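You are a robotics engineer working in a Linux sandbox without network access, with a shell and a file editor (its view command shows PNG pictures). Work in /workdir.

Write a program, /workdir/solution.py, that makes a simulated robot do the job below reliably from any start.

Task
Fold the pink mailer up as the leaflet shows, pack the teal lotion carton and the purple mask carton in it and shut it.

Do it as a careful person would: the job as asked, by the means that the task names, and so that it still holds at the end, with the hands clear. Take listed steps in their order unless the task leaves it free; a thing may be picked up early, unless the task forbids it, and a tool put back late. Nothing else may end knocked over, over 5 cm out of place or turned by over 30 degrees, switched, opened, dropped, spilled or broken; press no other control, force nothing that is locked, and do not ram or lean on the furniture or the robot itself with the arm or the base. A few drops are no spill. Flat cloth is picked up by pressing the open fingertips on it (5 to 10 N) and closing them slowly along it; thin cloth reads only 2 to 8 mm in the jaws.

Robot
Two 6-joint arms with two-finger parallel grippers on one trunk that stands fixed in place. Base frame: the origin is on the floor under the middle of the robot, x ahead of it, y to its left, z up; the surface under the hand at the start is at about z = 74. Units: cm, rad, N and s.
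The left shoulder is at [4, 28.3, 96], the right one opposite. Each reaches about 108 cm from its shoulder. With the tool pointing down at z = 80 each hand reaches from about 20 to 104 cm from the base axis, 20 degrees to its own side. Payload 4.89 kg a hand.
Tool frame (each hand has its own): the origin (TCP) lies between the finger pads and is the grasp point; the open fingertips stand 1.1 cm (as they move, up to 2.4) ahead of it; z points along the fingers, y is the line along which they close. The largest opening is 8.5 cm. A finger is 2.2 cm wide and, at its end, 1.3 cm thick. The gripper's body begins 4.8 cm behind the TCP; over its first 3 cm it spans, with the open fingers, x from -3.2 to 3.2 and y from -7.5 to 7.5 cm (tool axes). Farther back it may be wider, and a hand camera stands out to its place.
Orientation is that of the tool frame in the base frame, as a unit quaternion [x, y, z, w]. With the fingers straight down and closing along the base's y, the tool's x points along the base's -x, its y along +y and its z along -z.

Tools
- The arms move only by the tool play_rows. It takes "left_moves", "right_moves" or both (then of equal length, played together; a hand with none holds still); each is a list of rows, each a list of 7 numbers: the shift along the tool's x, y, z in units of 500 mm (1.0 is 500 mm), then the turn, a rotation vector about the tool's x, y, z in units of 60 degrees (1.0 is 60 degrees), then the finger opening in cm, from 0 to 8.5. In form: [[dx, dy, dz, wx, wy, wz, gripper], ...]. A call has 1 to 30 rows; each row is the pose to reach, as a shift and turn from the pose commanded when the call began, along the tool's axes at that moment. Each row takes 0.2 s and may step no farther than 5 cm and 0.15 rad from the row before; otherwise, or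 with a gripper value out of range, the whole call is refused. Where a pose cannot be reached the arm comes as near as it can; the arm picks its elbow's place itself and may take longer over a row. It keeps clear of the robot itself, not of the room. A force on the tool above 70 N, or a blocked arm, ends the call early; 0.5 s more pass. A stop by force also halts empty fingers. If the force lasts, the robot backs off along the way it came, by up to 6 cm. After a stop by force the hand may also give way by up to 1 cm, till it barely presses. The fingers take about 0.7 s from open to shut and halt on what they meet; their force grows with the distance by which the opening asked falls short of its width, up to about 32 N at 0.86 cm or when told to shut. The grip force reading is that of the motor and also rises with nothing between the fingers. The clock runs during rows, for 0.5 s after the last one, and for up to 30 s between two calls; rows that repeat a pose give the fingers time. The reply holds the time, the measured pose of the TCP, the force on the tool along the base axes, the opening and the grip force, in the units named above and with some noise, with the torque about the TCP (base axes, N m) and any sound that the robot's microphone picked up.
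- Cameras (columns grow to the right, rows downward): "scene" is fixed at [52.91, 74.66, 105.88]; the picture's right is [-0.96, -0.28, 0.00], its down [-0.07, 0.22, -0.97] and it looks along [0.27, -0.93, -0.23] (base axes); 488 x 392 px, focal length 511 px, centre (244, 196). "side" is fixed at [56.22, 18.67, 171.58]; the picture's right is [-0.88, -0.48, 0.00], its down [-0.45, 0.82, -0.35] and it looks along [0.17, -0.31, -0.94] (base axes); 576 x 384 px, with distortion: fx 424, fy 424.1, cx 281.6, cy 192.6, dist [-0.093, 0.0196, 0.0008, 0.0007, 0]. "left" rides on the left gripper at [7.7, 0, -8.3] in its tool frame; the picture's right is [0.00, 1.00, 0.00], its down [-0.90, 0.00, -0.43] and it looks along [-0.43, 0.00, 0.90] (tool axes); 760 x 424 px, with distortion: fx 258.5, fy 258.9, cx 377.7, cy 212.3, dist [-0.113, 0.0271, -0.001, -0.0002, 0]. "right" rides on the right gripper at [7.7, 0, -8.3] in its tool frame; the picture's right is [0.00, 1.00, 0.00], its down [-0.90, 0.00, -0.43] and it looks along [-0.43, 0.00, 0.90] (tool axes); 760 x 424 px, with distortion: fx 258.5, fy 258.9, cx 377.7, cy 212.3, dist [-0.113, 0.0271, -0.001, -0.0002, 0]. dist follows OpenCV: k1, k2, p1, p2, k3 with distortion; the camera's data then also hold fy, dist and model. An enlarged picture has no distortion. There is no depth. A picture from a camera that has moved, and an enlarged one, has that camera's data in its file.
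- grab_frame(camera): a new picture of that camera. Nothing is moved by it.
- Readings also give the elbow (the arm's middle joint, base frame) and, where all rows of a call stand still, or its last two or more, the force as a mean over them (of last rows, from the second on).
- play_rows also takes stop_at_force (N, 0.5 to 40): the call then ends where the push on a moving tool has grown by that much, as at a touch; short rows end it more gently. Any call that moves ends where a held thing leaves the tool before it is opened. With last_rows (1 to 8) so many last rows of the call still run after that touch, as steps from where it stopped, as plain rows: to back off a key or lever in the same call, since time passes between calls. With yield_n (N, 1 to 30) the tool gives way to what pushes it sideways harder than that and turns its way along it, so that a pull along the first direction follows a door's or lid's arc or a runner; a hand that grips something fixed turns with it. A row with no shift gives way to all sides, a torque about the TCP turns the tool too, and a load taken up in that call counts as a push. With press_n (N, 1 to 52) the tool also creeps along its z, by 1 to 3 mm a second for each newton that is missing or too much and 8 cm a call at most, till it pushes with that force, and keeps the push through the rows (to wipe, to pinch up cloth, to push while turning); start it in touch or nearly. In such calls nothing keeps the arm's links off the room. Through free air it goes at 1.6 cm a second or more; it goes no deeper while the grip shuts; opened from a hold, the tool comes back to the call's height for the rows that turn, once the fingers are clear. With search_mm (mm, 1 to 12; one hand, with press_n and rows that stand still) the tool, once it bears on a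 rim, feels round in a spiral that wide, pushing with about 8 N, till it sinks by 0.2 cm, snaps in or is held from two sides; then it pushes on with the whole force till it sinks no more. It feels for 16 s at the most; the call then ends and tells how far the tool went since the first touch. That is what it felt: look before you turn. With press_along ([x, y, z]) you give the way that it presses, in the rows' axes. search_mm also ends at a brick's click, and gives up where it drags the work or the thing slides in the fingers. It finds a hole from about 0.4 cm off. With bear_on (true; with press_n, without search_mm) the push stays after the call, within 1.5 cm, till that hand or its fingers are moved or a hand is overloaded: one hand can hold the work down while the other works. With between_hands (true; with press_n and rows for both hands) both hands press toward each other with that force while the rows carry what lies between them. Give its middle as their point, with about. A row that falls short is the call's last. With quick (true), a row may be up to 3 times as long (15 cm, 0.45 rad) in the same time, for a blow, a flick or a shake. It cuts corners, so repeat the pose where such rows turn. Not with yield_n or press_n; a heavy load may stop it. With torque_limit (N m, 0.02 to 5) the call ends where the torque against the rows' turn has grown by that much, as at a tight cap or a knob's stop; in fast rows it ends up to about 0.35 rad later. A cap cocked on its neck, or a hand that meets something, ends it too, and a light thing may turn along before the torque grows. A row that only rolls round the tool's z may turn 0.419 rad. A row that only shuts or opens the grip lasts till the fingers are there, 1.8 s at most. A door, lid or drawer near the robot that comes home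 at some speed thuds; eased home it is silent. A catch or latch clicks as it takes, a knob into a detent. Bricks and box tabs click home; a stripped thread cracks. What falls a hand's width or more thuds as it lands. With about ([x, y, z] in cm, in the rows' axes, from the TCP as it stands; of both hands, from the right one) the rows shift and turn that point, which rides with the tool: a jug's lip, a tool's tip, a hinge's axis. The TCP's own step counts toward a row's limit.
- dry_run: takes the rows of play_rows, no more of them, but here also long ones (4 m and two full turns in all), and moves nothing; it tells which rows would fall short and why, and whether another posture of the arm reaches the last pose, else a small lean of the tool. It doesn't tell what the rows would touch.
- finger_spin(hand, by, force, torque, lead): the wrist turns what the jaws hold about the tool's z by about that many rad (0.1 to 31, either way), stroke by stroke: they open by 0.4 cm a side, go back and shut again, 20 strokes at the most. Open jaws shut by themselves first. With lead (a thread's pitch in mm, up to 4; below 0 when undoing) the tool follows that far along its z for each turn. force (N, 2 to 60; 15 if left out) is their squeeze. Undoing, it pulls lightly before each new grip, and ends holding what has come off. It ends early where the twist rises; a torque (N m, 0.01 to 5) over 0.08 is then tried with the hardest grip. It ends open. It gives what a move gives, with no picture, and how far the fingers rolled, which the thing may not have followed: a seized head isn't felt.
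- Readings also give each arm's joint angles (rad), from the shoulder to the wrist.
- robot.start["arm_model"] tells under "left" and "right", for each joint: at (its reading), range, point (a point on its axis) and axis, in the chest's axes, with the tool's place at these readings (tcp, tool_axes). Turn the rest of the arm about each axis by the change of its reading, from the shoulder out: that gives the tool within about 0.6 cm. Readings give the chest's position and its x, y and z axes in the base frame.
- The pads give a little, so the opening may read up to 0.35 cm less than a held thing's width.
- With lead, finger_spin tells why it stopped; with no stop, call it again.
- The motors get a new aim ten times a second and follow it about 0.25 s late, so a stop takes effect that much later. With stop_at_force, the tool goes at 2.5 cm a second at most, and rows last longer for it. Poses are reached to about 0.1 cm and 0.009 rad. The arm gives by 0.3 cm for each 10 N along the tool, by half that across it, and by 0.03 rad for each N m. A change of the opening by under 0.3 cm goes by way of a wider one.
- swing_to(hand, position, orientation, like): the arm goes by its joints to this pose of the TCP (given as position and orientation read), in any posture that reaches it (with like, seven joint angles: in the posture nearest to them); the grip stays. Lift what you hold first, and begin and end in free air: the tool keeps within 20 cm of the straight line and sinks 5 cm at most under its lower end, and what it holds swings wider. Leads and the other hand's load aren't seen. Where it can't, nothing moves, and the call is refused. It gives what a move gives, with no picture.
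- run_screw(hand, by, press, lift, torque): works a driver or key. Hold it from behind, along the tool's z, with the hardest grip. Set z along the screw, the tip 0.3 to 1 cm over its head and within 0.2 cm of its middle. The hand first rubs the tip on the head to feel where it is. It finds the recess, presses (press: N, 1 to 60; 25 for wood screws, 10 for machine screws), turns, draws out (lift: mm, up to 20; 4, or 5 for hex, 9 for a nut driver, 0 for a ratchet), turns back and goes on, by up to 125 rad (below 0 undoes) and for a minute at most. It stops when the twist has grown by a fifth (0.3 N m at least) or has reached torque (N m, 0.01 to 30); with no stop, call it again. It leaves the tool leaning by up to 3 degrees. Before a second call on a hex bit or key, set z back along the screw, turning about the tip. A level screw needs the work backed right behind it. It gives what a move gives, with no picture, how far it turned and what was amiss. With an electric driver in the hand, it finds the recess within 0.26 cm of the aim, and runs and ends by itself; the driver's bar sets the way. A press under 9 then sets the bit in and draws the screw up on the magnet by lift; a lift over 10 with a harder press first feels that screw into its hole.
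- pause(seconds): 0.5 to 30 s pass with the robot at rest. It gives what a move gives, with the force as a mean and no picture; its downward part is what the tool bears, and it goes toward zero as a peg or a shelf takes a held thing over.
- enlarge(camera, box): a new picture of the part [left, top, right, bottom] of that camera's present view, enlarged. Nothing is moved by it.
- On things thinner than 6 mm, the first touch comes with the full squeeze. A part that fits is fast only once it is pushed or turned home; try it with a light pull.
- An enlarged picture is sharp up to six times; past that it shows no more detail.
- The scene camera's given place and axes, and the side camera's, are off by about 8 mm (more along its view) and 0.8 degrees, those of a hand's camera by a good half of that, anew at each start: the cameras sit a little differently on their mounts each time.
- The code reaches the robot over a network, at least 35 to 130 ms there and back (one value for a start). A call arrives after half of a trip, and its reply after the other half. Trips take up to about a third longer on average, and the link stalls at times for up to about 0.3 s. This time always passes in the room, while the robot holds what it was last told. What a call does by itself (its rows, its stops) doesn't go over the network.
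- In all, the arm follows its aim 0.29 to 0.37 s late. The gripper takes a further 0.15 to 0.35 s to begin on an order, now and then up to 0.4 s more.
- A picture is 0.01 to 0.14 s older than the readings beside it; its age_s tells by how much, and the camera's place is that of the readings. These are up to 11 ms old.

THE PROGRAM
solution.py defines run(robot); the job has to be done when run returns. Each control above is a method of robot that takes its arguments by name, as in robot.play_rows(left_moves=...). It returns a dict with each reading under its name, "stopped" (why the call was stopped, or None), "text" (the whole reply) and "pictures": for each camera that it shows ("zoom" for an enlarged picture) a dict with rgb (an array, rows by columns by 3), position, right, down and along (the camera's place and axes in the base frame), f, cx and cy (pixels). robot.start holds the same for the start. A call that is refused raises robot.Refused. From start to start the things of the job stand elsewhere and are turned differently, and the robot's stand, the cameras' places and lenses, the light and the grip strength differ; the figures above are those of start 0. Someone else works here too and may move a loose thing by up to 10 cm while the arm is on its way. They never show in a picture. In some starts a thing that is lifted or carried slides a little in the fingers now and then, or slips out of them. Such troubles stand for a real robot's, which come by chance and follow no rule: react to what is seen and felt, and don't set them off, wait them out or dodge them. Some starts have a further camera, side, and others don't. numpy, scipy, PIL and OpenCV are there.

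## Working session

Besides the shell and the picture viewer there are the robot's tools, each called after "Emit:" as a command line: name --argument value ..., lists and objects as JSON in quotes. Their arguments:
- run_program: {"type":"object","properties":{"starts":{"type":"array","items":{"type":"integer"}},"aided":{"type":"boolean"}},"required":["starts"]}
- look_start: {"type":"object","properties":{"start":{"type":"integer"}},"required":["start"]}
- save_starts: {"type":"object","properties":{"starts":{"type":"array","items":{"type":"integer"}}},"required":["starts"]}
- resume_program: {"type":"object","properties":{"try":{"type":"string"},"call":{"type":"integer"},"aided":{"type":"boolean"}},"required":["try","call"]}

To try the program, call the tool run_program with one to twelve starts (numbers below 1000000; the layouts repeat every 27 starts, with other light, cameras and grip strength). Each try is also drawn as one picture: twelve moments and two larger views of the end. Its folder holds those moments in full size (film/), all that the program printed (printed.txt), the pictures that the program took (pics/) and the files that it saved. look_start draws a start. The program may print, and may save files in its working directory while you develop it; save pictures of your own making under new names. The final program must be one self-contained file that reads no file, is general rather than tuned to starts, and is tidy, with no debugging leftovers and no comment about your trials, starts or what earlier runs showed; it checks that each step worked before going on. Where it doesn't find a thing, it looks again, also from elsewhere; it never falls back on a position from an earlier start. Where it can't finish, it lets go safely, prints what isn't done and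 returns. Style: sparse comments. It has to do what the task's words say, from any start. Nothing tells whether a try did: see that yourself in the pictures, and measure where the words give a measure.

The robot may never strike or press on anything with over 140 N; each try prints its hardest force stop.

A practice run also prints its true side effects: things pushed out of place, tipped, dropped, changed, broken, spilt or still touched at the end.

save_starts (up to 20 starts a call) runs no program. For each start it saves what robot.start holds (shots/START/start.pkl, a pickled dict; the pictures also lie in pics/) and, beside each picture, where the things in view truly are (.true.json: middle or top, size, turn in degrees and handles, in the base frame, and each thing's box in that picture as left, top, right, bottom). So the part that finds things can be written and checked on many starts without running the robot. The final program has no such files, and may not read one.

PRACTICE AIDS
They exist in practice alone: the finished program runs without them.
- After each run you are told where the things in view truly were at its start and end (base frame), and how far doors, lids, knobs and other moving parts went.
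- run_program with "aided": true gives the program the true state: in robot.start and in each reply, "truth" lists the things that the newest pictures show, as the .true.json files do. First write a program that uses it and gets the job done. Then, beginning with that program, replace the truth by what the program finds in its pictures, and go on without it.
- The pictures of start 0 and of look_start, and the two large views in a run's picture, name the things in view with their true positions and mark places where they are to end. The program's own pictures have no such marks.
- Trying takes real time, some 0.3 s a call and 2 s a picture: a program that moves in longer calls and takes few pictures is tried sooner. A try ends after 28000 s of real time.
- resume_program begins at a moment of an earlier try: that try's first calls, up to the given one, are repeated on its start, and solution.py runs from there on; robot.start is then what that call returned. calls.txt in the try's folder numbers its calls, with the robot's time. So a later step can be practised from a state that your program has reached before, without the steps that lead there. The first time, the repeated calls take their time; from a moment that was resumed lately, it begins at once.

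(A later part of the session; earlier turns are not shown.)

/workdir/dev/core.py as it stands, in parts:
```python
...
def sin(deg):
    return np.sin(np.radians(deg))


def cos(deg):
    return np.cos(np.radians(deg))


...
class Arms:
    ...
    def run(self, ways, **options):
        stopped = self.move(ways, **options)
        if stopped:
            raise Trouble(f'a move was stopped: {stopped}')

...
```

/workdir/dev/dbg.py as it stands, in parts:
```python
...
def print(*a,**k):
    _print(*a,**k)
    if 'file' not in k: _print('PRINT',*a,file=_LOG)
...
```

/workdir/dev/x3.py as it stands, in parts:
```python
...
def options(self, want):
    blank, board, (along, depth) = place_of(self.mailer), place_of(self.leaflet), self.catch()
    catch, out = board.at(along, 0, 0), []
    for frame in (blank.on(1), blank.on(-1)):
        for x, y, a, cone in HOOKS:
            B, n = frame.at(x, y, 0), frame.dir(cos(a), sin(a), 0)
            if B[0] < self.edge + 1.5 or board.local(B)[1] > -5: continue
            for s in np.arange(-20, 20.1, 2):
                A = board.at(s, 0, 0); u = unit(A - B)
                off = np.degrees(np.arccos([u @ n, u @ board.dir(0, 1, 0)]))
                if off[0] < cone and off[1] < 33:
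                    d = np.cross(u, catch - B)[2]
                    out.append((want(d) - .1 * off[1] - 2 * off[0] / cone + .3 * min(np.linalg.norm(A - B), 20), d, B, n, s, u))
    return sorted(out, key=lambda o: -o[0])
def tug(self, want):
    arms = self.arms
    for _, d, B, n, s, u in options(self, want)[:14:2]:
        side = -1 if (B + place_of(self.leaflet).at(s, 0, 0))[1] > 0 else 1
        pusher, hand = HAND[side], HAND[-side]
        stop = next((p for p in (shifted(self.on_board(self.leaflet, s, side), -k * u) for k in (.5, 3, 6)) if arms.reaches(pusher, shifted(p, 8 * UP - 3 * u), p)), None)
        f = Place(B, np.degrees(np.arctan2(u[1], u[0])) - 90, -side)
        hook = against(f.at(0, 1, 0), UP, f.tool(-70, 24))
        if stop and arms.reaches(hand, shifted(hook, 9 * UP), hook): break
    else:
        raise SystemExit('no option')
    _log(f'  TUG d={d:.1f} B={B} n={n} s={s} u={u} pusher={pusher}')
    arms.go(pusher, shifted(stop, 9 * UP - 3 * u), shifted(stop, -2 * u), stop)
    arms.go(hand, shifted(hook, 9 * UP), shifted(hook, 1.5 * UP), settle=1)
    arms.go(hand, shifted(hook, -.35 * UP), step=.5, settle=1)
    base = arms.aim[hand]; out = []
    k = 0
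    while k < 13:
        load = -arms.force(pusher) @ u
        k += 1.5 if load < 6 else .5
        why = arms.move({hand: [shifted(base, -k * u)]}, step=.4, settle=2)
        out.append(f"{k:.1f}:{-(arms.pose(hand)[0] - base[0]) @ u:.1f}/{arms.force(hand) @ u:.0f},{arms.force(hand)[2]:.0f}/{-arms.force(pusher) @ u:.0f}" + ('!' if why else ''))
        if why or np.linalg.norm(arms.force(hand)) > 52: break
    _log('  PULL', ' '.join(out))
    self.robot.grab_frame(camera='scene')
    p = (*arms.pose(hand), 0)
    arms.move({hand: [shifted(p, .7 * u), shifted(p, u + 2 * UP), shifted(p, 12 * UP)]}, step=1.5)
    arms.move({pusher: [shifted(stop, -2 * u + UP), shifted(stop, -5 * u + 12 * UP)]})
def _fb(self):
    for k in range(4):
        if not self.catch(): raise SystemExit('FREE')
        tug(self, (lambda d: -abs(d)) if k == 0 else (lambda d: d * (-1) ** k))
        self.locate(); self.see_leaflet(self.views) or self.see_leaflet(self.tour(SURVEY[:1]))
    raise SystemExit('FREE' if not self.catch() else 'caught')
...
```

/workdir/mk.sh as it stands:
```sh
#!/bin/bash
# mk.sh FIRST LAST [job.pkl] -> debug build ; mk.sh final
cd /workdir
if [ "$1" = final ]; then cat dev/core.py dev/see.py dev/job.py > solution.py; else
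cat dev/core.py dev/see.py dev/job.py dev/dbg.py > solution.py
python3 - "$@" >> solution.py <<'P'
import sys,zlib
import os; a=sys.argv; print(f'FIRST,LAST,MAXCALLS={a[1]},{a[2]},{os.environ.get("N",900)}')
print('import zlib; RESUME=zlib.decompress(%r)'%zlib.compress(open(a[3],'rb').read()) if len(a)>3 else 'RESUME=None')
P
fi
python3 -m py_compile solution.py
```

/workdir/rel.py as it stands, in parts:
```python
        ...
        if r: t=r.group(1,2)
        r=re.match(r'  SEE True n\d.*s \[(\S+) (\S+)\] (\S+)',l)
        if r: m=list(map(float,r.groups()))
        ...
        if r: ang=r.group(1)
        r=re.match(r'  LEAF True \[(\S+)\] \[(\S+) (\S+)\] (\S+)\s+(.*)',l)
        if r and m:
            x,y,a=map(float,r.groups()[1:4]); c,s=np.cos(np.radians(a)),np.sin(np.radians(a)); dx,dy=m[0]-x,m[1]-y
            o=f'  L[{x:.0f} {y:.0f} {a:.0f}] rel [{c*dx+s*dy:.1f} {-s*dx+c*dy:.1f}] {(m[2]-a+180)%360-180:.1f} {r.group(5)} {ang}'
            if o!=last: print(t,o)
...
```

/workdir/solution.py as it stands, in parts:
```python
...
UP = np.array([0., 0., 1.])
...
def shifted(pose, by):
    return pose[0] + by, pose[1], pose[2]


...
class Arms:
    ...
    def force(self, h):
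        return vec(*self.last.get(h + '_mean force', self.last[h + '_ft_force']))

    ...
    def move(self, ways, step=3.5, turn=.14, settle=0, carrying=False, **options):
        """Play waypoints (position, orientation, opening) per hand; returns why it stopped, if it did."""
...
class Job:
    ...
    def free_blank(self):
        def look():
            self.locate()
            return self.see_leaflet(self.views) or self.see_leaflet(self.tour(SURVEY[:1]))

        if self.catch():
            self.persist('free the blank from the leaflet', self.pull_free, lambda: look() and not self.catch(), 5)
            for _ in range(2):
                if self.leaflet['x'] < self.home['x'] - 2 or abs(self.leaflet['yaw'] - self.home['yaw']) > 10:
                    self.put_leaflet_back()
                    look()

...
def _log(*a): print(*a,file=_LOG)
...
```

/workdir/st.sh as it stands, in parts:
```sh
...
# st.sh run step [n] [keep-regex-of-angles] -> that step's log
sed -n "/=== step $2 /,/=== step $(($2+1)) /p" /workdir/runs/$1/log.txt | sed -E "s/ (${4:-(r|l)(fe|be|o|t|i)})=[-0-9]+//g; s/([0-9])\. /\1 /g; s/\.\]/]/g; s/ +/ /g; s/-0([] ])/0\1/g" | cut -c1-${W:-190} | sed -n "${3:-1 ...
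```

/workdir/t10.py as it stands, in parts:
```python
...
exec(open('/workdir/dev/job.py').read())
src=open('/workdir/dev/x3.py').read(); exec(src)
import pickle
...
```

Emit:
run_program --starts '[0,22,23,14,17,4]' --aided true

```text
start 0: the program crashed; ended at 199 s after 98 calls; force stops 0; side effects: none; picture: runs/048_start0/film.png
truly, at the start (base frame, cm): pink mailer middle [77.7, -6.1, 74.3], turned -59.0 degrees; teal lotion carton middle [76.9, 20.4, 74.9], turned -165.0 degrees; pink mailer inside top [78.0, -5.9, 74.4], turned -59.0 degrees; purple mask carton middle [69.4, -35.1, 74.9], turned -21.0 degrees; pink mailer left inner wall middle [68.1, 9.8, 74.1], turned to 0.0 degrees (shut 90.0, open 0.0); pink mailer left wall top middle [69.8, 6.9, 74.1], turned to 0.1 degrees (shut 90.0, open 0.0); pink mailer right front ear middle [76.4, -19.5, 74.4], turned to -0.0 degrees (shut 90.0, open 0.0); pink mailer left outer wall middle [71.5, 4.0, 74.1], turned to 0.7 degrees (shut 90.0, open 0.0); pink mailer front wall middle [70.7, -10.4, 74.3], turned to 0.0 degrees (shut 90.0, open 0.0); pink mailer left front ear middle [65.2, -1.1, 74.2], turned to 0.9 degrees (shut 90.0, open 0.0); pink mailer left back ear middle [79.0, 7.2, 74.2], turned to 0.9 degrees (shut 90.0, open 0.0); teal colour bowl middle [70.3, -53.0, 76.6], turned 20.0 degrees; pink mailer right outer wall middle [83.9, -16.3, 74.4], turned to -0.6 degrees (shut 90.0, open 0.0); pink mailer right wall top middle [85.6, -19.2, 74.4], turned to -0.2 degrees (shut 90.0, open 0.0); pink mailer right inner wall middle [87.3, -22.0, 74.4], turned to -0.1 degrees (shut 90.0, open 0.0); clamp bar middle [78.0, 44.8, 75.4], turned 0.0 degrees
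truly, at the end (base frame, cm): pink mailer middle [78.4, 3.2, 74.1], turned -92.0 degrees; teal lotion carton middle [71.6, 27.6, 74.9], turned -145.0 degrees; pink mailer inside top [78.8, 3.2, 74.3], turned -92.0 degrees; purple mask carton middle [69.4, -35.1, 74.9], turned -21.0 degrees; pink mailer left front ear middle [70.8, 14.2, 74.2], turned to 0.0 degrees (shut 90.0, open 0.0); pink mailer left inner wall middle [79.1, 21.7, 74.2], turned to 0.1 degrees (shut 90.0, open 0.0); pink mailer right front ear middle [70.0, -7.3, 74.2], turned to 0.1 degrees (shut 90.0, open 0.0); pink mailer right inner wall middle [77.8, -15.4, 74.2], turned to 0.1 degrees (shut 90.0, open 0.0); pink mailer left wall top middle [79.0, 18.4, 74.2], turned to 1.1 degrees (shut 90.0, open 0.0); pink mailer left outer wall middle [78.9, 15.1, 74.2], turned to 0.1 degrees (shut 90.0, open 0.0); pink mailer right wall top middle [77.9, -12.1, 74.2], turned to 0.3 degrees (shut 90.0, open 0.0); pink mailer front wall middle [70.3, 3.5, 74.2], turned to 0.0 degrees (shut 90.0, open 0.0); clamp bar middle [78.0, 44.8, 75.4], turned 0.0 degrees; pink mailer right outer wall middle [78.0, -8.7, 74.2], turned to 0.0 degrees (shut 90.0, open 0.0); teal colour bowl middle [70.3, -53.0, 76.6], turned 20.0 degrees; clamp bar middle [78.0, 49.0, 75.4], turned 0.0 degrees
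truly, parts that move: pink mailer left inner wall turns from 90 (shut) to 0 (open) degrees: 0 at the start, 0 to 0.7 on the way, 0.1 at the end; pink mailer left wall top turns from 90 (shut) to 0 (open) degrees: 0.1 at the start, -0.6 to 1.3 on the way, 1.1 at the end; pink mailer right front ear turns from 90 (shut) to 0 (open) degrees: -0 at the start, -0 to 0.1 on the way, 0.1 at the end; pink mailer left outer wall turns from 90 (shut) to 0 (open) degrees: 0.7 at the start, -0.1 to 0.8 on the way, 0.1 at the end; pink mailer front wall turns from 90 (shut) to 0 (open) degrees: 0 at the start, 0 to 0.3 on the way, 0 at the end; pink mailer left front ear turns from 90 (shut) to 0 (open) degrees: 0.9 at the start, -0 to 0.9 on the way, 0 at the end; pink mailer left back ear turns from 90 (shut) to 0 (open) degrees: 0.9 at the start, 0.7 to 0.9 on the way, 0.7 at the end; pink mailer right outer wall turns from 90 (shut) to 0 (open) degrees: -0.6 at the start, -0.6 to 0.1 on the way, 0 at the end
caught

start 22: the program crashed; ended at 222 s after 122 calls; force stops 0; side effects: none; picture: runs/048_start22/film.png
truly, at the start (base frame, cm): pink mailer middle [75.5, 1.2, 74.2], turned -69.0 degrees; teal lotion carton middle [72.1, 31.4, 74.9], turned 124.0 degrees; pink mailer inside top [75.9, 1.3, 74.4], turned -69.0 degrees; purple mask carton middle [84.4, -27.0, 74.9], turned 89.0 degrees; pink mailer left inner wall middle [69.0, 18.6, 74.1], turned to -0.0 degrees (shut 90.0, open 0.0); pink mailer right front ear middle [71.7, -11.7, 74.4], turned to -0.0 degrees (shut 90.0, open 0.0); pink mailer left wall top middle [70.1, 15.5, 74.1], turned to 0.0 degrees (shut 90.0, open 0.0); clamp bar middle [73.0, 44.8, 75.4], turned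 0.0 degrees; pink mailer left front ear middle [64.2, 8.4, 74.2], turned to 0.7 degrees (shut 90.0, open 0.0); pink mailer left outer wall middle [71.3, 12.3, 74.1], turned to 0.7 degrees (shut 90.0, open 0.0); clamp bar middle [73.0, 49.0, 75.4], turned 0.0 degrees; pink mailer front wall middle [67.9, -1.7, 74.2], turned to -0.0 degrees (shut 90.0, open 0.0); bar rest middle [73.0, 49.0, 74.5], turned 0.0 degrees; pink mailer right wall top middle [80.9, -13.2, 74.3], turned to -0.0 degrees (shut 90.0, open 0.0); pink mailer right inner wall middle [82.0, -16.2, 74.2], turned to -0.0 degrees (shut 90.0, open 0.0); pink mailer right outer wall middle [79.7, -10.0, 74.3], turned to -1.3 degrees (shut 90.0, open 0.0)
truly, at the end (base frame, cm): pink mailer middle [85.1, -10.8, 74.2], turned -62.0 degrees; teal lotion carton middle [72.1, 31.4, 74.9], turned 124.0 degrees; pink mailer inside top [85.4, -10.6, 74.4], turned -62.0 degrees; purple mask carton middle [84.3, -33.6, 74.9], turned 92.0 degrees; clamp bar middle [73.0, 44.8, 75.4], turned 0.0 degrees; pink mailer front wall middle [77.9, -14.7, 74.3], turned to 0.2 degrees (shut 90.0, open 0.0); teal colour bowl middle [65.3, -53.0, 76.6], turned 20.0 degrees; pink mailer left front ear middle [72.9, -5.2, 74.2], turned to 0.9 degrees (shut 90.0, open 0.0); clamp bar middle [73.0, 49.0, 75.4], turned 0.0 degrees; pink mailer right front ear middle [83.0, -24.1, 74.4], turned to -0.1 degrees (shut 90.0, open 0.0); bar rest middle [73.0, 49.0, 74.5], turned 0.0 degrees; pink mailer left inner wall middle [76.3, 5.5, 74.1], turned to 0.2 degrees (shut 90.0, open 0.0); clamp bar middle [73.0, 53.2, 75.4], turned 0.0 degrees; pink mailer left wall top middle [77.9, 2.6, 74.1], turned to -0.1 degrees (shut 90.0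, open 0.0); pink mailer left outer wall middle [79.5, -0.3, 74.1], turned to 0.7 degrees (shut 90.0, open 0.0); pink mailer right outer wall middle [90.7, -21.3, 74.3], turned to -1.1 degrees (shut 90.0, open 0.0)
truly, parts that move: pink mailer left inner wall turns from 90 (shut) to 0 (open) degrees: -0 at the start, -0 to 0.6 on the way, 0.2 at the end; pink mailer right front ear turns from 90 (shut) to 0 (open) degrees: -0 at the start, -0.1 to 0.6 on the way, -0.1 at the end; pink mailer left wall top turns from 90 (shut) to 0 (open) degrees: 0 at the start, -0.5 to 0.7 on the way, -0.1 at the end; pink mailer left front ear turns from 90 (shut) to 0 (open) degrees: 0.7 at the start, 0.7 to 0.9 on the way, 0.9 at the end; pink mailer left outer wall turns from 90 (shut) to 0 (open) degrees: 0.7 at the start, 0.6 to 0.9 on the way, 0.7 at the end; pink mailer front wall turns from 90 (shut) to 0 (open) degrees: -0 at the start, -0 to 0.2 on the way, 0.2 at the end; pink mailer right wall top turns from 90 (shut) to 0 (open) degrees: -0 at the start, -0 to -0 on the way, -0 at the end; pink mailer right inner wall turns from 90 (shut) to 0 (open) degrees: -0 at the start, -0 to -0 on the way, -0 at the end
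caught

start 23: the program crashed; ended at 35 s after 16 calls; force stops 0; side effects: none; picture: runs/048_start23/film.png
truly, at the start (base frame, cm): pink mailer middle [80.5, 20.6, 74.3], turned -137.0 degrees; teal lotion carton middle [70.3, 46.1, 74.9], turned 68.0 degrees; pink mailer inside top [80.8, 20.3, 74.5], turned -137.0 degrees; purple mask carton middle [67.7, -4.5, 74.9], turned -128.0 degrees; clamp bar middle [73.0, 54.8, 75.4], turned 0.0 degrees; pink mailer right inner wall middle [66.8, 8.0, 74.2], turned to 0.1 degrees (shut 90.0, open 0.0); clamp bar middle [73.0, 59.0, 75.4], turned 0.0 degrees; bar rest middle [73.0, 59.0, 74.5], turned 0.0 degrees; pink mailer right wall top middle [69.2, 10.2, 74.2], turned to 0.1 degrees (shut 90.0, open 0.0); pink mailer front wall middle [75.0, 26.6, 74.3], turned to 0.0 degrees (shut 90.0, open 0.0); clamp bar middle [73.0, 63.2, 75.4], turned 0.0 degrees; pink mailer right front ear middle [67.1, 19.2, 74.2], turned to 1.1 degrees (shut 90.0, open 0.0); pink mailer right outer wall middle [71.7, 12.5, 74.2], turned to 1.0 degrees (shut 90.0, open 0.0); pink mailer left front ear middle [82.9, 33.8, 74.5], turned to -0.0 degrees (shut 90.0, open 0.0); pink mailer right back ear middle [78.0, 7.3, 74.2], turned to 1.2 degrees (shut 90.0, open 0.0); pink mailer right lid wing middle [84.2, 1.9, 74.2], turned to 0.7 degrees (shut 90.0, open 0.0)
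truly, at the end (base frame, cm): pink mailer middle [81.2, 20.9, 74.2], turned -141.0 degrees; teal lotion carton middle [70.3, 46.1, 74.9], turned 68.0 degrees; pink mailer inside top [81.5, 20.6, 74.3], turned -141.0 degrees; purple mask carton middle [67.7, -4.5, 74.9], turned -128.0 degrees; pink mailer right front ear middle [67.8, 20.3, 74.2], turned to 1.0 degrees (shut 90.0, open 0.0); teal colour bowl middle [65.3, -43.0, 76.6], turned 20.0 degrees; pink mailer front wall middle [76.1, 27.2, 74.2], turned to 0.1 degrees (shut 90.0, open 0.0); pink mailer right inner wall middle [66.8, 9.1, 74.2], turned to 0.1 degrees (shut 90.0, open 0.0); pink mailer right wall top middle [69.4, 11.2, 74.2], turned to 0.2 degrees (shut 90.0, open 0.0); pink mailer right outer wall middle [72.0, 13.4, 74.2], turned to -0.0 degrees (shut 90.0, open 0.0); pink mailer right back ear middle [78.0, 7.8, 74.2], turned to 1.2 degrees (shut 90.0, open 0.0); pink mailer left front ear middle [84.5, 33.9, 74.2], turned to 0.1 degrees (shut 90.0, open 0.0); clamp bar middle [73.0, 54.8, 75.4], turned 0.0 degrees; pink colour bowl middle [82.3, -44.0, 76.6], turned -20.0 degrees; clamp bar middle [73.0, 59.0, 75.4], turned 0.0 degrees; pink mailer back wall middle [86.4, 14.5, 74.2], turned to -0.1 degrees (shut 90.0, open 0.0)
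truly, parts that move: pink mailer right inner wall turns from 90 (shut) to 0 (open) degrees: 0.1 at the start, 0.1 to 0.1 on the way, 0.1 at the end; pink mailer right wall top turns from 90 (shut) to 0 (open) degrees: 0.1 at the start, 0.1 to 0.2 on the way, 0.2 at the end; pink mailer front wall turns from 90 (shut) to 0 (open) degrees: 0 at the start, 0 to 0.1 on the way, 0.1 at the end; pink mailer right front ear turns from 90 (shut) to 0 (open) degrees: 1.1 at the start, 1 to 1.1 on the way, 1 at the end; pink mailer right outer wall turns from 90 (shut) to 0 (open) degrees: 1 at the start, -0 to 1.1 on the way, -0 at the end; pink mailer left front ear turns from 90 (shut) to 0 (open) degrees: -0 at the start, -0 to 0.1 on the way, 0.1 at the end; pink mailer right back ear turns from 90 (shut) to 0 (open) degrees: 1.2 at the start, 1.2 to 1.3 on the way, 1.2 at the end; pink mailer right lid wing turns from 90 (shut) to 0 (open) degrees: 0.7 at the start, 0.7 to 0.7 on the way, 0.7 at the end
no option

start 14: the program crashed; ended at 213 s after 114 calls; force stops 0; side effects: none; picture: runs/048_start14/film.png
truly, at the start (base frame, cm): pink mailer middle [81.1, 16.7, 74.2], turned 160.0 degrees; teal lotion carton middle [88.4, 36.0, 74.9], turned -43.0 degrees; pink mailer inside top [80.9, 16.3, 74.3], turned 160.0 degrees; purple mask carton middle [98.8, -16.2, 74.9], turned -4.0 degrees; pink mailer right inner wall middle [63.6, 23.1, 74.2], turned to -0.0 degrees (shut 90.0, open 0.0); pink mailer right wall top middle [66.7, 22.0, 74.2], turned to -0.0 degrees (shut 90.0, open 0.0); pink mailer right front ear middle [73.8, 27.9, 74.2], turned to -0.0 degrees (shut 90.0, open 0.0); pink mailer right outer wall middle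 [69.9, 20.8, 74.2], turned to -0.0 degrees (shut 90.0, open 0.0); pink mailer right back ear middle [68.2, 12.8, 74.2], turned to 0.1 degrees (shut 90.0, open 0.0); pink mailer front wall middle [83.9, 24.3, 74.2], turned to -0.2 degrees (shut 90.0, open 0.0); clamp bar middle [83.0, 59.8, 75.4], turned 0.0 degrees; pink mailer right lid wing middle [66.1, 4.9, 74.2], turned to 0.1 degrees (shut 90.0, open 0.0)
truly, at the end (base frame, cm): pink mailer middle [81.2, 11.8, 74.3], turned 149.0 degrees; teal lotion carton middle [88.4, 36.0, 74.9], turned -43.0 degrees; pink mailer inside top [81.0, 11.5, 74.4], turned 149.0 degrees; purple mask carton middle [98.9, -17.1, 74.9], turned -1.0 degrees; pink mailer right inner wall middle [65.2, 21.3, 74.2], turned to 0.1 degrees (shut 90.0, open 0.0); pink mailer tuck flap middle [69.0, -8.8, 74.2], turned to 0.3 degrees (shut 90.0, open 0.0); pink mailer right wall top middle [68.0, 19.6, 74.2], turned to -0.0 degrees (shut 90.0, open 0.0); pink mailer right front ear middle [76.0, 24.2, 74.4], turned to -0.0 degrees (shut 90.0, open 0.0); pink mailer right outer wall middle [70.9, 17.9, 74.3], turned to -0.0 degrees (shut 90.0, open 0.0); pink mailer lid middle [72.9, -2.2, 74.1], turned to 0.1 degrees (shut 90.0, open 0.0); teal colour bowl middle [75.3, -38.0, 76.6], turned 20.0 degrees; pink mailer right lid wing middle [64.4, 2.9, 74.2], turned to 0.3 degrees (shut 90.0, open 0.0); pink mailer left lid wing middle [81.5, -7.2, 74.2], turned to 0.5 degrees (shut 90.0, open 0.0); pink mailer right back ear middle [67.8, 10.4, 74.2], turned to 0.3 degrees (shut 90.0, open 0.0); pink mailer front wall middle [85.3, 18.9, 74.4], turned to -0.2 degrees (shut 90.0, open 0.0); pink mailer back wall middle [77.0, 4.8, 74.1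], turned to 1.1 degrees (shut 90.0, open 0.0)
truly, parts that move: pink mailer right inner wall turns from 90 (shut) to 0 (open) degrees: -0 at the start, -0 to 0.1 on the way, 0.1 at the end; pink mailer right wall top turns from 90 (shut) to 0 (open) degrees: -0 at the start, -0 to 0.1 on the way, -0 at the end; pink mailer right front ear turns from 90 (shut) to 0 (open) degrees: -0 at the start, -0 to -0 on the way, -0 at the end; pink mailer right outer wall turns from 90 (shut) to 0 (open) degrees: -0 at the start, -0.1 to -0 on the way, -0 at the end; pink mailer right back ear turns from 90 (shut) to 0 (open) degrees: 0.1 at the start, 0.1 to 0.3 on the way, 0.3 at the end; pink mailer front wall turns from 90 (shut) to 0 (open) degrees: -0.2 at the start, -0.8 to 0.2 on the way, -0.2 at the end; pink mailer right lid wing turns from 90 (shut) to 0 (open) degrees: 0.1 at the start, 0.1 to 0.3 on the way, 0.3 at the end; pink mailer tuck flap turns from 90 (shut) to 0 (open) degrees: 0 at the start, 0 to 0.4 on the way, 0.3 at the end
caught

start 17: the program crashed; ended at 212 s after 116 calls; force stops 0; side effects: none; picture: runs/048_start17/film.png
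truly, at the start (base frame, cm): pink mailer middle [79.0, 14.4, 74.3], turned -81.0 degrees; teal lotion carton middle [70.0, 39.8, 74.9], turned -93.0 degrees; pink mailer inside top [79.4, 14.5, 74.4], turned -81.0 degrees; purple mask carton middle [67.3, -12.7, 74.9], turned -46.0 degrees; pink mailer left inner wall middle [76.1, 32.8, 74.3], turned to -0.0 degrees (shut 90.0, open 0.0); pink mailer left front ear middle [69.4, 23.8, 74.2], turned to -0.0 degrees (shut 90.0, open 0.0); pink mailer left wall top middle [76.6, 29.5, 74.3], turned to -0.1 degrees (shut 90.0, open 0.0); clamp bar middle [78.0, 59.8, 75.4], turned 0.0 degrees; pink mailer right front ear middle [72.6, 2.5, 74.2], turned to 0.1 degrees (shut 90.0, open 0.0); pink mailer left outer wall middle [77.1, 26.2, 74.3], turned to -0.4 degrees (shut 90.0, open 0.0); clamp bar middle [78.0, 64.0, 75.4], turned 0.0 degrees; bar rest middle [78.0, 64.0, 74.5], turned 0.0 degrees; clamp bar middle [78.0, 68.2, 75.4], turned 0.0 degrees; pink mailer front wall middle [70.9, 13.1, 74.2], turned to 0.0 degrees (shut 90.0, open 0.0); pink mailer right inner wall middle [81.8, -4.0, 74.2], turned to -0.0 degrees (shut 90.0, open 0.0); pink mailer right wall top middle [81.3, -0.7, 74.2], turned to -0.0 degrees (shut 90.0, open 0.0)
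truly, at the end (base frame, cm): pink mailer middle [77.4, 13.3, 74.2], turned -82.0 degrees; teal lotion carton middle [70.0, 39.8, 74.9], turned -93.0 degrees; pink mailer inside top [77.8, 13.4, 74.4], turned -82.0 degrees; purple mask carton middle [67.3, -12.7, 74.9], turned -46.0 degrees; pink mailer left front ear middle [67.9, 22.8, 74.2], turned to -0.0 degrees (shut 90.0, open 0.0); pink mailer left inner wall middle [74.8, 31.7, 74.2], turned to -0.1 degrees (shut 90.0, open 0.0); pink mailer left wall top middle [75.3, 28.5, 74.2], turned to -0.1 degrees (shut 90.0, open 0.0); pink mailer left outer wall middle [75.7, 25.1, 74.3], turned to -0.3 degrees (shut 90.0, open 0.0); teal colour bowl middle [70.3, -38.0, 76.6], turned 20.0 degrees; pink mailer front wall middle [69.3, 12.2, 74.2], turned to 0.8 degrees (shut 90.0, open 0.0); pink mailer right front ear middle [70.9, 1.6, 74.2], turned to 0.2 degrees (shut 90.0, open 0.0); pink mailer right inner wall middle [80.0, -5.1, 74.2], turned to 0.4 degrees (shut 90.0, open 0.0); pink mailer left back ear middle [83.9, 25.1, 74.4], turned to -0.0 degrees (shut 90.0, open 0.0); pink mailer right wall top middle [79.5, -1.8, 74.2], turned to -0.3 degrees (shut 90.0, open 0.0); pink mailer right outer wall middle [79.0, 1.5, 74.2], turned to 0.2 degrees (shut 90.0, open 0.0); clamp bar middle [78.0, 59.8, 75.4], turned 0.0 degrees
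truly, parts that move: pink mailer left inner wall turns from 90 (shut) to 0 (open) degrees: -0 at the start, -0.1 to -0 on the way, -0.1 at the end; pink mailer left front ear turns from 90 (shut) to 0 (open) degrees: -0 at the start, -0 to -0 on the way, -0 at the end; pink mailer left wall top turns from 90 (shut) to 0 (open) degrees: -0.1 at the start, -0.1 to -0.1 on the way, -0.1 at the end; pink mailer right front ear turns from 90 (shut) to 0 (open) degrees: 0.1 at the start, 0.1 to 0.2 on the way, 0.2 at the end; pink mailer left outer wall turns from 90 (shut) to 0 (open) degrees: -0.4 at the start, -0.4 to -0.3 on the way, -0.3 at the end; pink mailer front wall turns from 90 (shut) to 0 (open) degrees: 0 at the start, 0 to 0.9 on the way, 0.8 at the end; pink mailer right inner wall turns from 90 (shut) to 0 (open) degrees: -0 at the start, -0 to 0.9 on the way, 0.4 at the end; pink mailer right wall top turns from 90 (shut) to 0 (open) degrees: -0 at the start, -0.4 to 1.4 on the way, -0.3 at the end
caught

start 4: the program crashed; ended at 53 s after 22 calls; force stops 1, the hardest at 75 N; side effects: none; picture: runs/048_start4/film.png
truly, at the start (base frame, cm): pink mailer middle [73.4, -2.7, 74.2], turned -25.0 degrees; teal lotion carton middle [73.1, 35.2, 74.9], turned -97.0 degrees; pink mailer inside top [73.6, -2.4, 74.4], turned -25.0 degrees; purple mask carton middle [79.9, -31.2, 74.9], turned 82.0 degrees; pink mailer left lid wing middle [71.4, 16.2, 74.3], turned to -0.0 degrees (shut 90.0, open 0.0); pink mailer left back ear middle [67.2, 9.2, 74.3], turned to -0.0 degrees (shut 90.0, open 0.0); pink mailer left inner wall middle [56.7, 5.2, 74.3], turned to 0.0 degrees (shut 90.0, open 0.0); pink mailer left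 wall top middle [59.6, 3.8, 74.2], turned to 0.1 degrees (shut 90.0, open 0.0); pink mailer left outer wall middle [62.7, 2.4, 74.2], turned to 0.1 degrees (shut 90.0, open 0.0); pink mailer lid middle [80.4, 12.0, 74.3], turned to -0.5 degrees (shut 90.0, open 0.0); pink mailer back wall middle [77.0, 4.7, 74.3], turned to -1.1 degrees (shut 90.0, open 0.0); pink mailer front wall middle [69.9, -10.1, 74.2], turned to 1.1 degrees (shut 90.0, open 0.0); pink mailer tuck flap middle [83.7, 18.9, 74.2], turned to 0.0 degrees (shut 90.0, open 0.0); pink mailer left front ear middle [60.3, -5.4, 74.2], turned to 0.2 degrees (shut 90.0, open 0.0); clamp bar middle [73.0, 44.8, 75.4], turned 0.0 degrees; pink mailer right front ear middle [79.7, -14.6, 74.2], turned to 0.2 degrees (shut 90.0, open 0.0)
truly, at the end (base frame, cm): pink mailer middle [76.9, -7.0, 74.2], turned -14.0 degrees; teal lotion carton middle [73.1, 35.2, 74.9], turned -97.0 degrees; pink mailer inside top [77.0, -6.6, 74.4], turned -14.0 degrees; purple mask carton middle [79.9, -31.2, 74.9], turned 82.0 degrees; pink mailer left front ear middle [64.6, -12.2, 74.2], turned to 0.4 degrees (shut 90.0, open 0.0); pink mailer left lid wing middle [71.1, 11.2, 74.3], turned to -0.0 degrees (shut 90.0, open 0.0); pink mailer left inner wall middle [58.9, -2.5, 74.3], turned to 0.1 degrees (shut 90.0, open 0.0); pink mailer left wall top middle [62.1, -3.3, 74.2], turned to 0.1 degrees (shut 90.0, open 0.0); pink mailer front wall middle [75.0, -14.9, 74.1], turned to 1.1 degrees (shut 90.0, open 0.0); pink mailer left outer wall middle [65.4, -4.1, 74.2], turned to 0.0 degrees (shut 90.0, open 0.0); clamp bar middle [73.0, 44.8, 75.4], turned 0.0 degrees; pink mailer left back ear middle [68.4, 3.4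, 74.3], turned to -0.0 degrees (shut 90.0, open 0.0); teal colour bowl middle [65.3, -53.0, 76.6], turned 20.0 degrees; clamp bar middle [73.0, 49.0, 75.4], turned 0.0 degrees; bar rest middle [73.0, 49.0, 74.5], turned 0.0 degrees; pink mailer tuck flap middle [82.6, 16.3, 74.2], turned to 0.1 degrees (shut 90.0, open 0.0)
truly, parts that move: pink mailer left lid wing turns from 90 (shut) to 0 (open) degrees: -0 at the start, -0 to -0 on the way, -0 at the end; pink mailer left back ear turns from 90 (shut) to 0 (open) degrees: -0 at the start, -0 to -0 on the way, -0 at the end; pink mailer left inner wall turns from 90 (shut) to 0 (open) degrees: 0 at the start, 0 to 0.1 on the way, 0.1 at the end; pink mailer left wall top turns from 90 (shut) to 0 (open) degrees: 0.1 at the start, 0.1 to 0.1 on the way, 0.1 at the end; pink mailer left outer wall turns from 90 (shut) to 0 (open) degrees: 0.1 at the start, 0 to 0.1 on the way, 0 at the end; pink mailer lid turns from 90 (shut) to 0 (open) degrees: -0.5 at the start, -0.6 to -0.1 on the way, -0.6 at the end; pink mailer back wall turns from 90 (shut) to 0 (open) degrees: -1.1 at the start, -1.2 to -0.7 on the way, -1.2 at the end; pink mailer front wall turns from 90 (shut) to 0 (open) degrees: 1.1 at the start, 0.6 to 1.1 on the way, 1.1 at the end
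slide the blank to the edge: a move was stopped: stopped in row 3 (left hand): the force on the tool passed its limit at 75 N (the readings are from after the stop) (hand on the other arm); the commanded pose is now the measured one
no option
```

```bash
cd /workdir && cat > wl.sh <<'E'
#!/bin/bash
# wl.sh run... -> tugs with relative poses
for r in "$@"; do echo "== $r"; python3 - /workdir/runs/$r <<'P'
import sys,re,numpy as np
m=None
for l in open(sys.argv[1]+'/log.txt'):
    r=re.match(r'  SEE True n\d.*s \[(\S+) (\S+)\] (\S+)',l)
    if r: m=list(map(float,r.groups()))
    r=re.match(r'  LEAF True \[(\S+)\] \[(\S+) (\S+)\] (\S+)\s+(.*)',l)
    if r and m:
        x,y,a=map(float,r.groups()[1:4]); c,s=np.cos(np.radians(a)),np.sin(np.radians(a)); dx,dy=m[0]-x,m[1]-y
        print(f'L[{x:.0f} {y:.0f} {a:.0f}] rel [{c*dx+s*dy:.1f} {-s*dx+c*dy:.1f}] {(m[2]-a+180)%360-180:.1f} {r.group(5)}')
    if re.match(r'  (TUG|PULL|NOTE)|PRINT',l): print(re.sub(r' +',' ',l.rstrip())[:330])
P
done
E
chmod +x wl.sh; ./wl.sh 048_start0 048_start22 048_start14 048_start17 048_start4
```

```text
== 048_start0
L[100 -1 -89] rel [4.1 -22.5] 27.3 [-3.3  3.8]
 TUG d=-12.5 B=[76.58 11.06 74. ] n=[0.29 0.96 0. ] s=-16.0 u=[0.98 0.18 0. ] pusher=left
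 PULL 1.5:1.3/7,9/1 3.0:2.8/7,10/8 3.5:3.3/7,11/6 5.0:4.8/6,12/4 6.5:6.3/6,12/4 8.0:7.8/7,12/3 9.5:9.3/7,12/3 11.0:10.8/7,13/3 12.5:12.3/6,11/3 14.0:14.0/1,10/3
L[99 -1 -91] rel [5.1 -22.5] 29.0 [-2.9  3.6]
 TUG d=-16.7 B=[73.37 13.85 74. ] n=[0.88 0.47 0. ] s=-20.0 u=[0.98 0.21 0. ] pusher=left
 PULL 1.5:1.0/6,5/3 3.0:2.6/5,8/3 4.5:4.0/5,9/2 6.0:5.6/4,8/2 7.5:7.1/4,8/2 9.0:8.6/5,10/2 10.5:10.1/5,10/2 12.0:11.7/1,8/2 13.5:13.1/4,7/1
L[99 -0 -92] rel [5.0 -22.4] 28.0 [-2.7  3.7]
 TUG d=19.7 B=[ 88.64 -15.09 74. ] n=[ 0.95 -0.32 0. ] s=18.0 u=[ 0.94 -0.33 0. ] pusher=right
 PULL 1.5:1.3/2,3/-0 3.0:2.7/2,4/0 4.5:4.2/3,6/0 6.0:5.8/3,5/-0 7.5:7.1/7,4/5 9.0:8.7/4,8/10 9.5:9.2/4,8/9 10.0:9.7/4,7/9 10.5:10.2/4,8/8 11.0:10.7/5,8/8 11.5:11.2/4,7/9 12.0:11.7/5,8/8 12.5:12.2/5,8/8 13.0:12.6/4,7/8
L[101 -2 -88] rel [-6.2 -22.5] -4.4 [-5.   4.4]
 TUG d=-15.0 B=[85.02 18. 74. ] n=[0.73 0.68 0. ] s=-20.0 u=[1. 0.01 0. ] pusher=left
 PULL 1.5:1.2/5,8/0 3.0:2.7/4,8/1 4.5:4.2/5,9/1 6.0:5.7/5,8/1 7.5:7.2/5,9/1 9.0:8.7/5,9/1 10.5:10.1/5,8/2 12.0:11.8/3,7/1 13.5:13.3/4,6/2
L[101 -2 -88] rel [-6.1 -22.4] -4.3 [-4.9  4.4]
== 048_start22
L[104 -4 -94] rel [0.4 -19.0] 27.5 [-5.8  7.2]
 TUG d=-13.9 B=[84.97 13.26 74. ] n=[0.36 0.93 0. ] s=-20.0 u=[0.99 0.15 0. ] pusher=left
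 PULL 1.5:1.3/2,5/-0 3.0:2.9/3,7/0 4.5:4.5/3,6/0 6.0:5.8/8,5/5 7.5:7.4/5,9/7 8.0:7.9/5,9/7 8.5:8.4/5,9/6 9.0:8.9/5,9/6 9.5:9.4/4,9/6 11.0:10.9/4,9/6 12.5:12.4/4,7/1 14.0:13.9/4,6/-0
L[106 -5 -87] rel [0.5 -19.2] 27.0 [-5.7  7.1]
 TUG d=-14.0 B=[85.22 9.07 74. ] n=[0.26 0.97 0. ] s=-20.0 u=[0.96 0.27 0. ] pusher=left
 PULL 1.5:1.4/2,4/-0 3.0:2.9/3,4/0 4.5:4.2/12,3/8 5.0:4.5/17,3/15 5.5:5.4/10,7/13 6.0:5.9/5,8/9 6.5:6.4/4,7/8 7.0:6.9/4,8/7 7.5:7.4/5,8/7 8.0:7.8/5,8/7 8.5:8.3/4,6/7 9.0:8.8/4,8/6 9.5:9.3/5,9/6 11.0:10.8/6,10/6 11.5:11.3/5,8/5 13.0:12.8/6,10/5
L[106 -6 -87] rel [1.2 -19.5] 28.0 [-5.1  6.7]
 TUG d=-12.7 B=[85. 7.75 74. ] n=[0.25 0.97 0. ] s=-18.0 u=[0.98 0.2 0. ] pusher=left
 PULL 1.5:1.3/2,4/-0 3.0:2.6/5,4/2 4.5:3.9/15,4/12 5.0:4.7/6,9/11 5.5:5.3/4,8/7 6.0:5.7/4,8/6 6.5:6.2/4,8/6 7.0:6.7/4,8/7 7.5:7.2/4,8/5 9.0:8.6/4,8/5 10.5:10.2/3,7/4 12.0:11.8/4,8/4 13.5:13.2/5,10/5
L[106 -7 -87] rel [1.5 -20.1] 27.6 [-4.9  6.2]
 TUG d=-14.6 B=[84.65 6.72 74. ] n=[0.25 0.97 0. ] s=-20.0 u=[0.96 0.29 0. ] pusher=left
 PULL 1.5:1.3/3,6/-0 3.0:2.9/4,4/3 4.5:4.2/7,5/8 5.0:4.7/7,5/6 6.5:6.3/4,8/4 8.0:7.9/3,7/5 9.5:9.4/4,8/4 11.0:11.1/2,9/3 12.5:12.5/2,10/2 14.0:14.0/0,10/2
L[107 -9 -88] rel [1.5 -21.2] 26.5 [-5.   5.1]
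== 048_start14
L[100 12 -99] rel [-3.2 -17.4] -106.5 [1.3 4.5]
 TUG d=3.9 B=[88.76 2.22 74. ] n=[ 0.86 -0.51 0. ] s=6.0 u=[0.92 0.4 0. ] pusher=left
 PULL 1.5:1.4/4,6/1 3.0:2.7/12,5/9 3.5:3.1/13,7/10 4.0:3.9/5,9/9 4.5:4.4/4,9/7 5.0:4.9/3,8/6 5.5:5.4/4,9/6 7.0:6.9/4,9/6 8.5:8.4/5,10/6 10.0:9.9/5,10/6 10.5:10.3/4,9/5 12.0:11.9/4,9/5 13.5:13.4/3,9/5
L[99 11 -99] rel [-4.0 -17.0] -109.1 [1.3 4.8]
 TUG d=4.1 B=[88.42 1.61 74. ] n=[ 0.84 -0.54 0. ] s=6.0 u=[0.93 0.36 0. ] pusher=left
 PULL 1.5:1.3/6,7/2 3.0:2.7/14,5/11 3.5:3.2/16,8/12 4.0:3.7/17,7/14 4.5:4.1/18,6/16 5.0:4.9/9,10/14 5.5:5.4/5,10/12 6.0:5.8/5,11/10 6.5:6.3/5,11/9 7.0:6.9/5,11/8 7.5:7.4/5,11/8 8.0:7.9/5,11/7 8.5:8.3/5,11/7 9.0:8.9/5,11/7 9.5:9.4/5,11/7 10.0:9.9/5,11/6 10.5:10.3/5,10/6 11.0:10.7/5,11/6 12.5:12.3/5,11/6 13.0:12.9/5,10/6
L[99 10 -98] rel [-4.2 -16.9] -110.5 [1.4 4.8]
 TUG d=18.5 B=[80.54 -7.09 74. ] n=[ 0.45 -0.89 0. ] s=20.0 u=[ 0.98 -0.2 0. ] pusher=right
 PULL 1.5:1.5/5,10/1 3.0:3.0/5,10/1 4.5:4.4/6,12/1 6.0:5.8/6,12/1 7.5:7.3/6,13/1 9.0:8.9/6,11/1 10.5:10.5/6,12/1 12.0:11.9/6,13/1 13.5:13.4/6,13/1
L[98 8 -95] rel [-5.0 -16.7] -113.8 [1.5 4.8]
 TUG d=4.1 B=[86.88 -1.84 74. ] n=[ 0.83 -0.55 0. ] s=6.0 u=[0.93 0.36 0. ] pusher=left
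 PULL 1.5:1.5/2,3/0 3.0:2.7/11,3/8 3.5:3.2/12,5/9 4.0:3.7/14,5/11 4.5:4.0/18,3/14 5.0:4.6/18,5/16 5.5:5.4/4,8/10 6.0:5.9/4,8/8 6.5:6.4/4,8/7 7.0:6.9/3,8/6 7.5:7.4/3,7/6 8.0:8.0/4,9/5 9.5:9.5/4,8/6 11.0:10.9/5,10/5 12.5:12.4/4,8/6 14.0:13.8/5,11/5
L[98 6 -91] rel [-6.2 -16.5] -119.8 [1.7 4.4]
== 048_start17
L[95 -0 -102] rel [-11.0 -19.1] 21.2 [-13.9   7.7]
 TUG d=8.6 B=[87.57 0.9 74. ] n=[ 0.81 -0.59 0. ] s=-4.0 u=[0.96 0.29 0. ] pusher=left
 PULL 1.5:1.3/7,6/3 3.0:2.4/22,4/18 3.5:3.3/6,10/13 4.0:3.7/5,10/12 4.5:4.3/5,9/12 5.0:4.8/6,10/11 5.5:5.3/5,9/10 6.0:5.7/6,10/10 6.5:6.3/5,9/9 7.0:6.8/5,9/9 7.5:7.3/5,11/8 8.0:7.8/5,9/8 8.5:8.2/5,10/8 9.0:8.7/6,11/7 9.5:9.2/5,10/7 10.0:9.7/6,11/6 10.5:10.2/6,11/6 11.0:10.7/6,10/6 12.5:12.2/6,11/6 13.0:12.8/2,8/5
L[95 -1 -103] rel [-11.1 -19.2] 20.9 [-13.9   7.6]
 TUG d=8.7 B=[87.29 0.59 74. ] n=[ 0.8 -0.6 0. ] s=-4.0 u=[0.96 0.27 0. ] pusher=left
 PULL 1.5:1.3/4,6/-0 3.0:2.4/16,4/13 3.5:3.2/5,10/11 4.0:3.8/4,8/9 4.5:4.2/5,9/8 5.0:4.7/6,10/8 5.5:5.2/5,10/7 6.0:5.7/5,10/7 6.5:6.3/5,9/6 7.0:6.8/5,9/6 7.5:7.1/4,8/6 8.0:7.7/5,9/6 9.5:9.2/5,10/6 11.0:10.7/5,10/5 12.5:12.1/4,9/5 14.0:13.8/4,7/2
L[94 -1 -103] rel [-11.0 -19.2] 21.0 [-13.9   7.6]
 TUG d=17.9 B=[86.6 -3.59 74. ] n=[0.99 0.14 0. ] s=4.0 u=[ 0.98 -0.21 0. ] pusher=right
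 PULL 1.5:1.3/4,10/4 3.0:2.7/7,11/5 4.5:4.2/2,9/-0 6.0:5.5/16,9/12 6.5:6.2/5,9/6 7.0:6.7/5,9/5 8.5:8.2/4,9/4 10.0:9.8/4,8/4 11.5:11.3/5,11/4 13.0:12.8/5,9/4
L[94 -1 -103] rel [-11.0 -19.2] 21.2 [-13.9   7.6]
 TUG d=8.7 B=[86.33 -0.01 74. ] n=[ 0.8 -0.59 0. ] s=-4.0 u=[0.96 0.28 0. ] pusher=left
 PULL 1.5:1.3/6,5/3 3.0:3.0/6,7/11 3.5:3.5/5,9/9 4.0:4.0/5,9/8 4.5:4.5/4,9/7 5.0:5.0/4,9/7 5.5:5.5/5,9/7 6.0:6.0/4,8/6 6.5:6.5/5,9/6 8.0:7.9/5,10/5 9.5:9.4/5,8/5 11.0:11.0/5,9/5 12.5:12.6/0,6/5 14.0:14.0/3,6/3
L[94 -2 -103] rel [-10.9 -19.2] 21.3 [-13.9   7.5]
== 048_start4
L[93 -17 -88] rel [-12.3 -17.1] 68.3 [-6.4  4.5]
 TUG d=6.3 B=[ 87.22 -16.05 74. ] n=[ 0.43 -0.9 0. ] s=0.0 u=[ 1. -0.08 0. ] pusher=right
PRINT slide the blank to the edge: a move was stopped: stopped in row 3 (left hand): the force on the tool passed its limit at 75 N (the readings are from after the stop) (hand on the other arm); the commanded pose is now the measured one
L[94 -17 -86] rel [-11.2 -16.8] 72.3 [-6.2  5. ]
```

```bash
cd /workdir
python3 - <<'P'
s=open('dev/x3.py').read()
a=s.index("    base = arms.aim[hand]"); b=s.index("    _log('  PULL'")
s=s[:a]+'''    def press(by):
        pose = shifted(arms.aim[hand], -by * u)
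        return arms.move({hand: [pose]}, step=.3, settle=3, press_n=24, press_along=[float(v) for v in -UP @ pose[1]], bear_on=True)
    press(0)
    base = arms.aim[hand]; out = []
    k = top = 0
    while k < 15:
        load = -arms.force(pusher) @ u
        top = max(top, load)
        if load < top - 14: break
        by = 1.5 if load < 6 else .8
        k += by
        why = press(by)
        out.append(f"{-(arms.pose(hand)[0] - base[0]) @ u:.1f}z{(arms.pose(hand)[0] - base[0])[2]:.1f}/{arms.force(hand) @ u:.0f},{arms.force(hand)[2]:.0f}/{-arms.force(pusher) @ u:.0f}" + ('!' if why else ''))
        if why or np.linalg.norm(arms.force(hand)) > 62: break
'''+s[b:]
s=s.replace("range(4)","range(2)").replace("(lambda d: -abs(d)) if k == 0 else (lambda d: d * (-1) ** k)","lambda d: -abs(d)")
s=s.replace("if off[0] < cone and off[1] < 33:","if off[0] < cone and off[1] < 33 and np.linalg.norm(A - B) > 9:")
open('dev/x3.py','w').write(s)
P
N=110 ./mk.sh 0 1 && cat dev/x3.py >> solution.py && python3 -m py_compile solution.py
```

```text
(no output)
```

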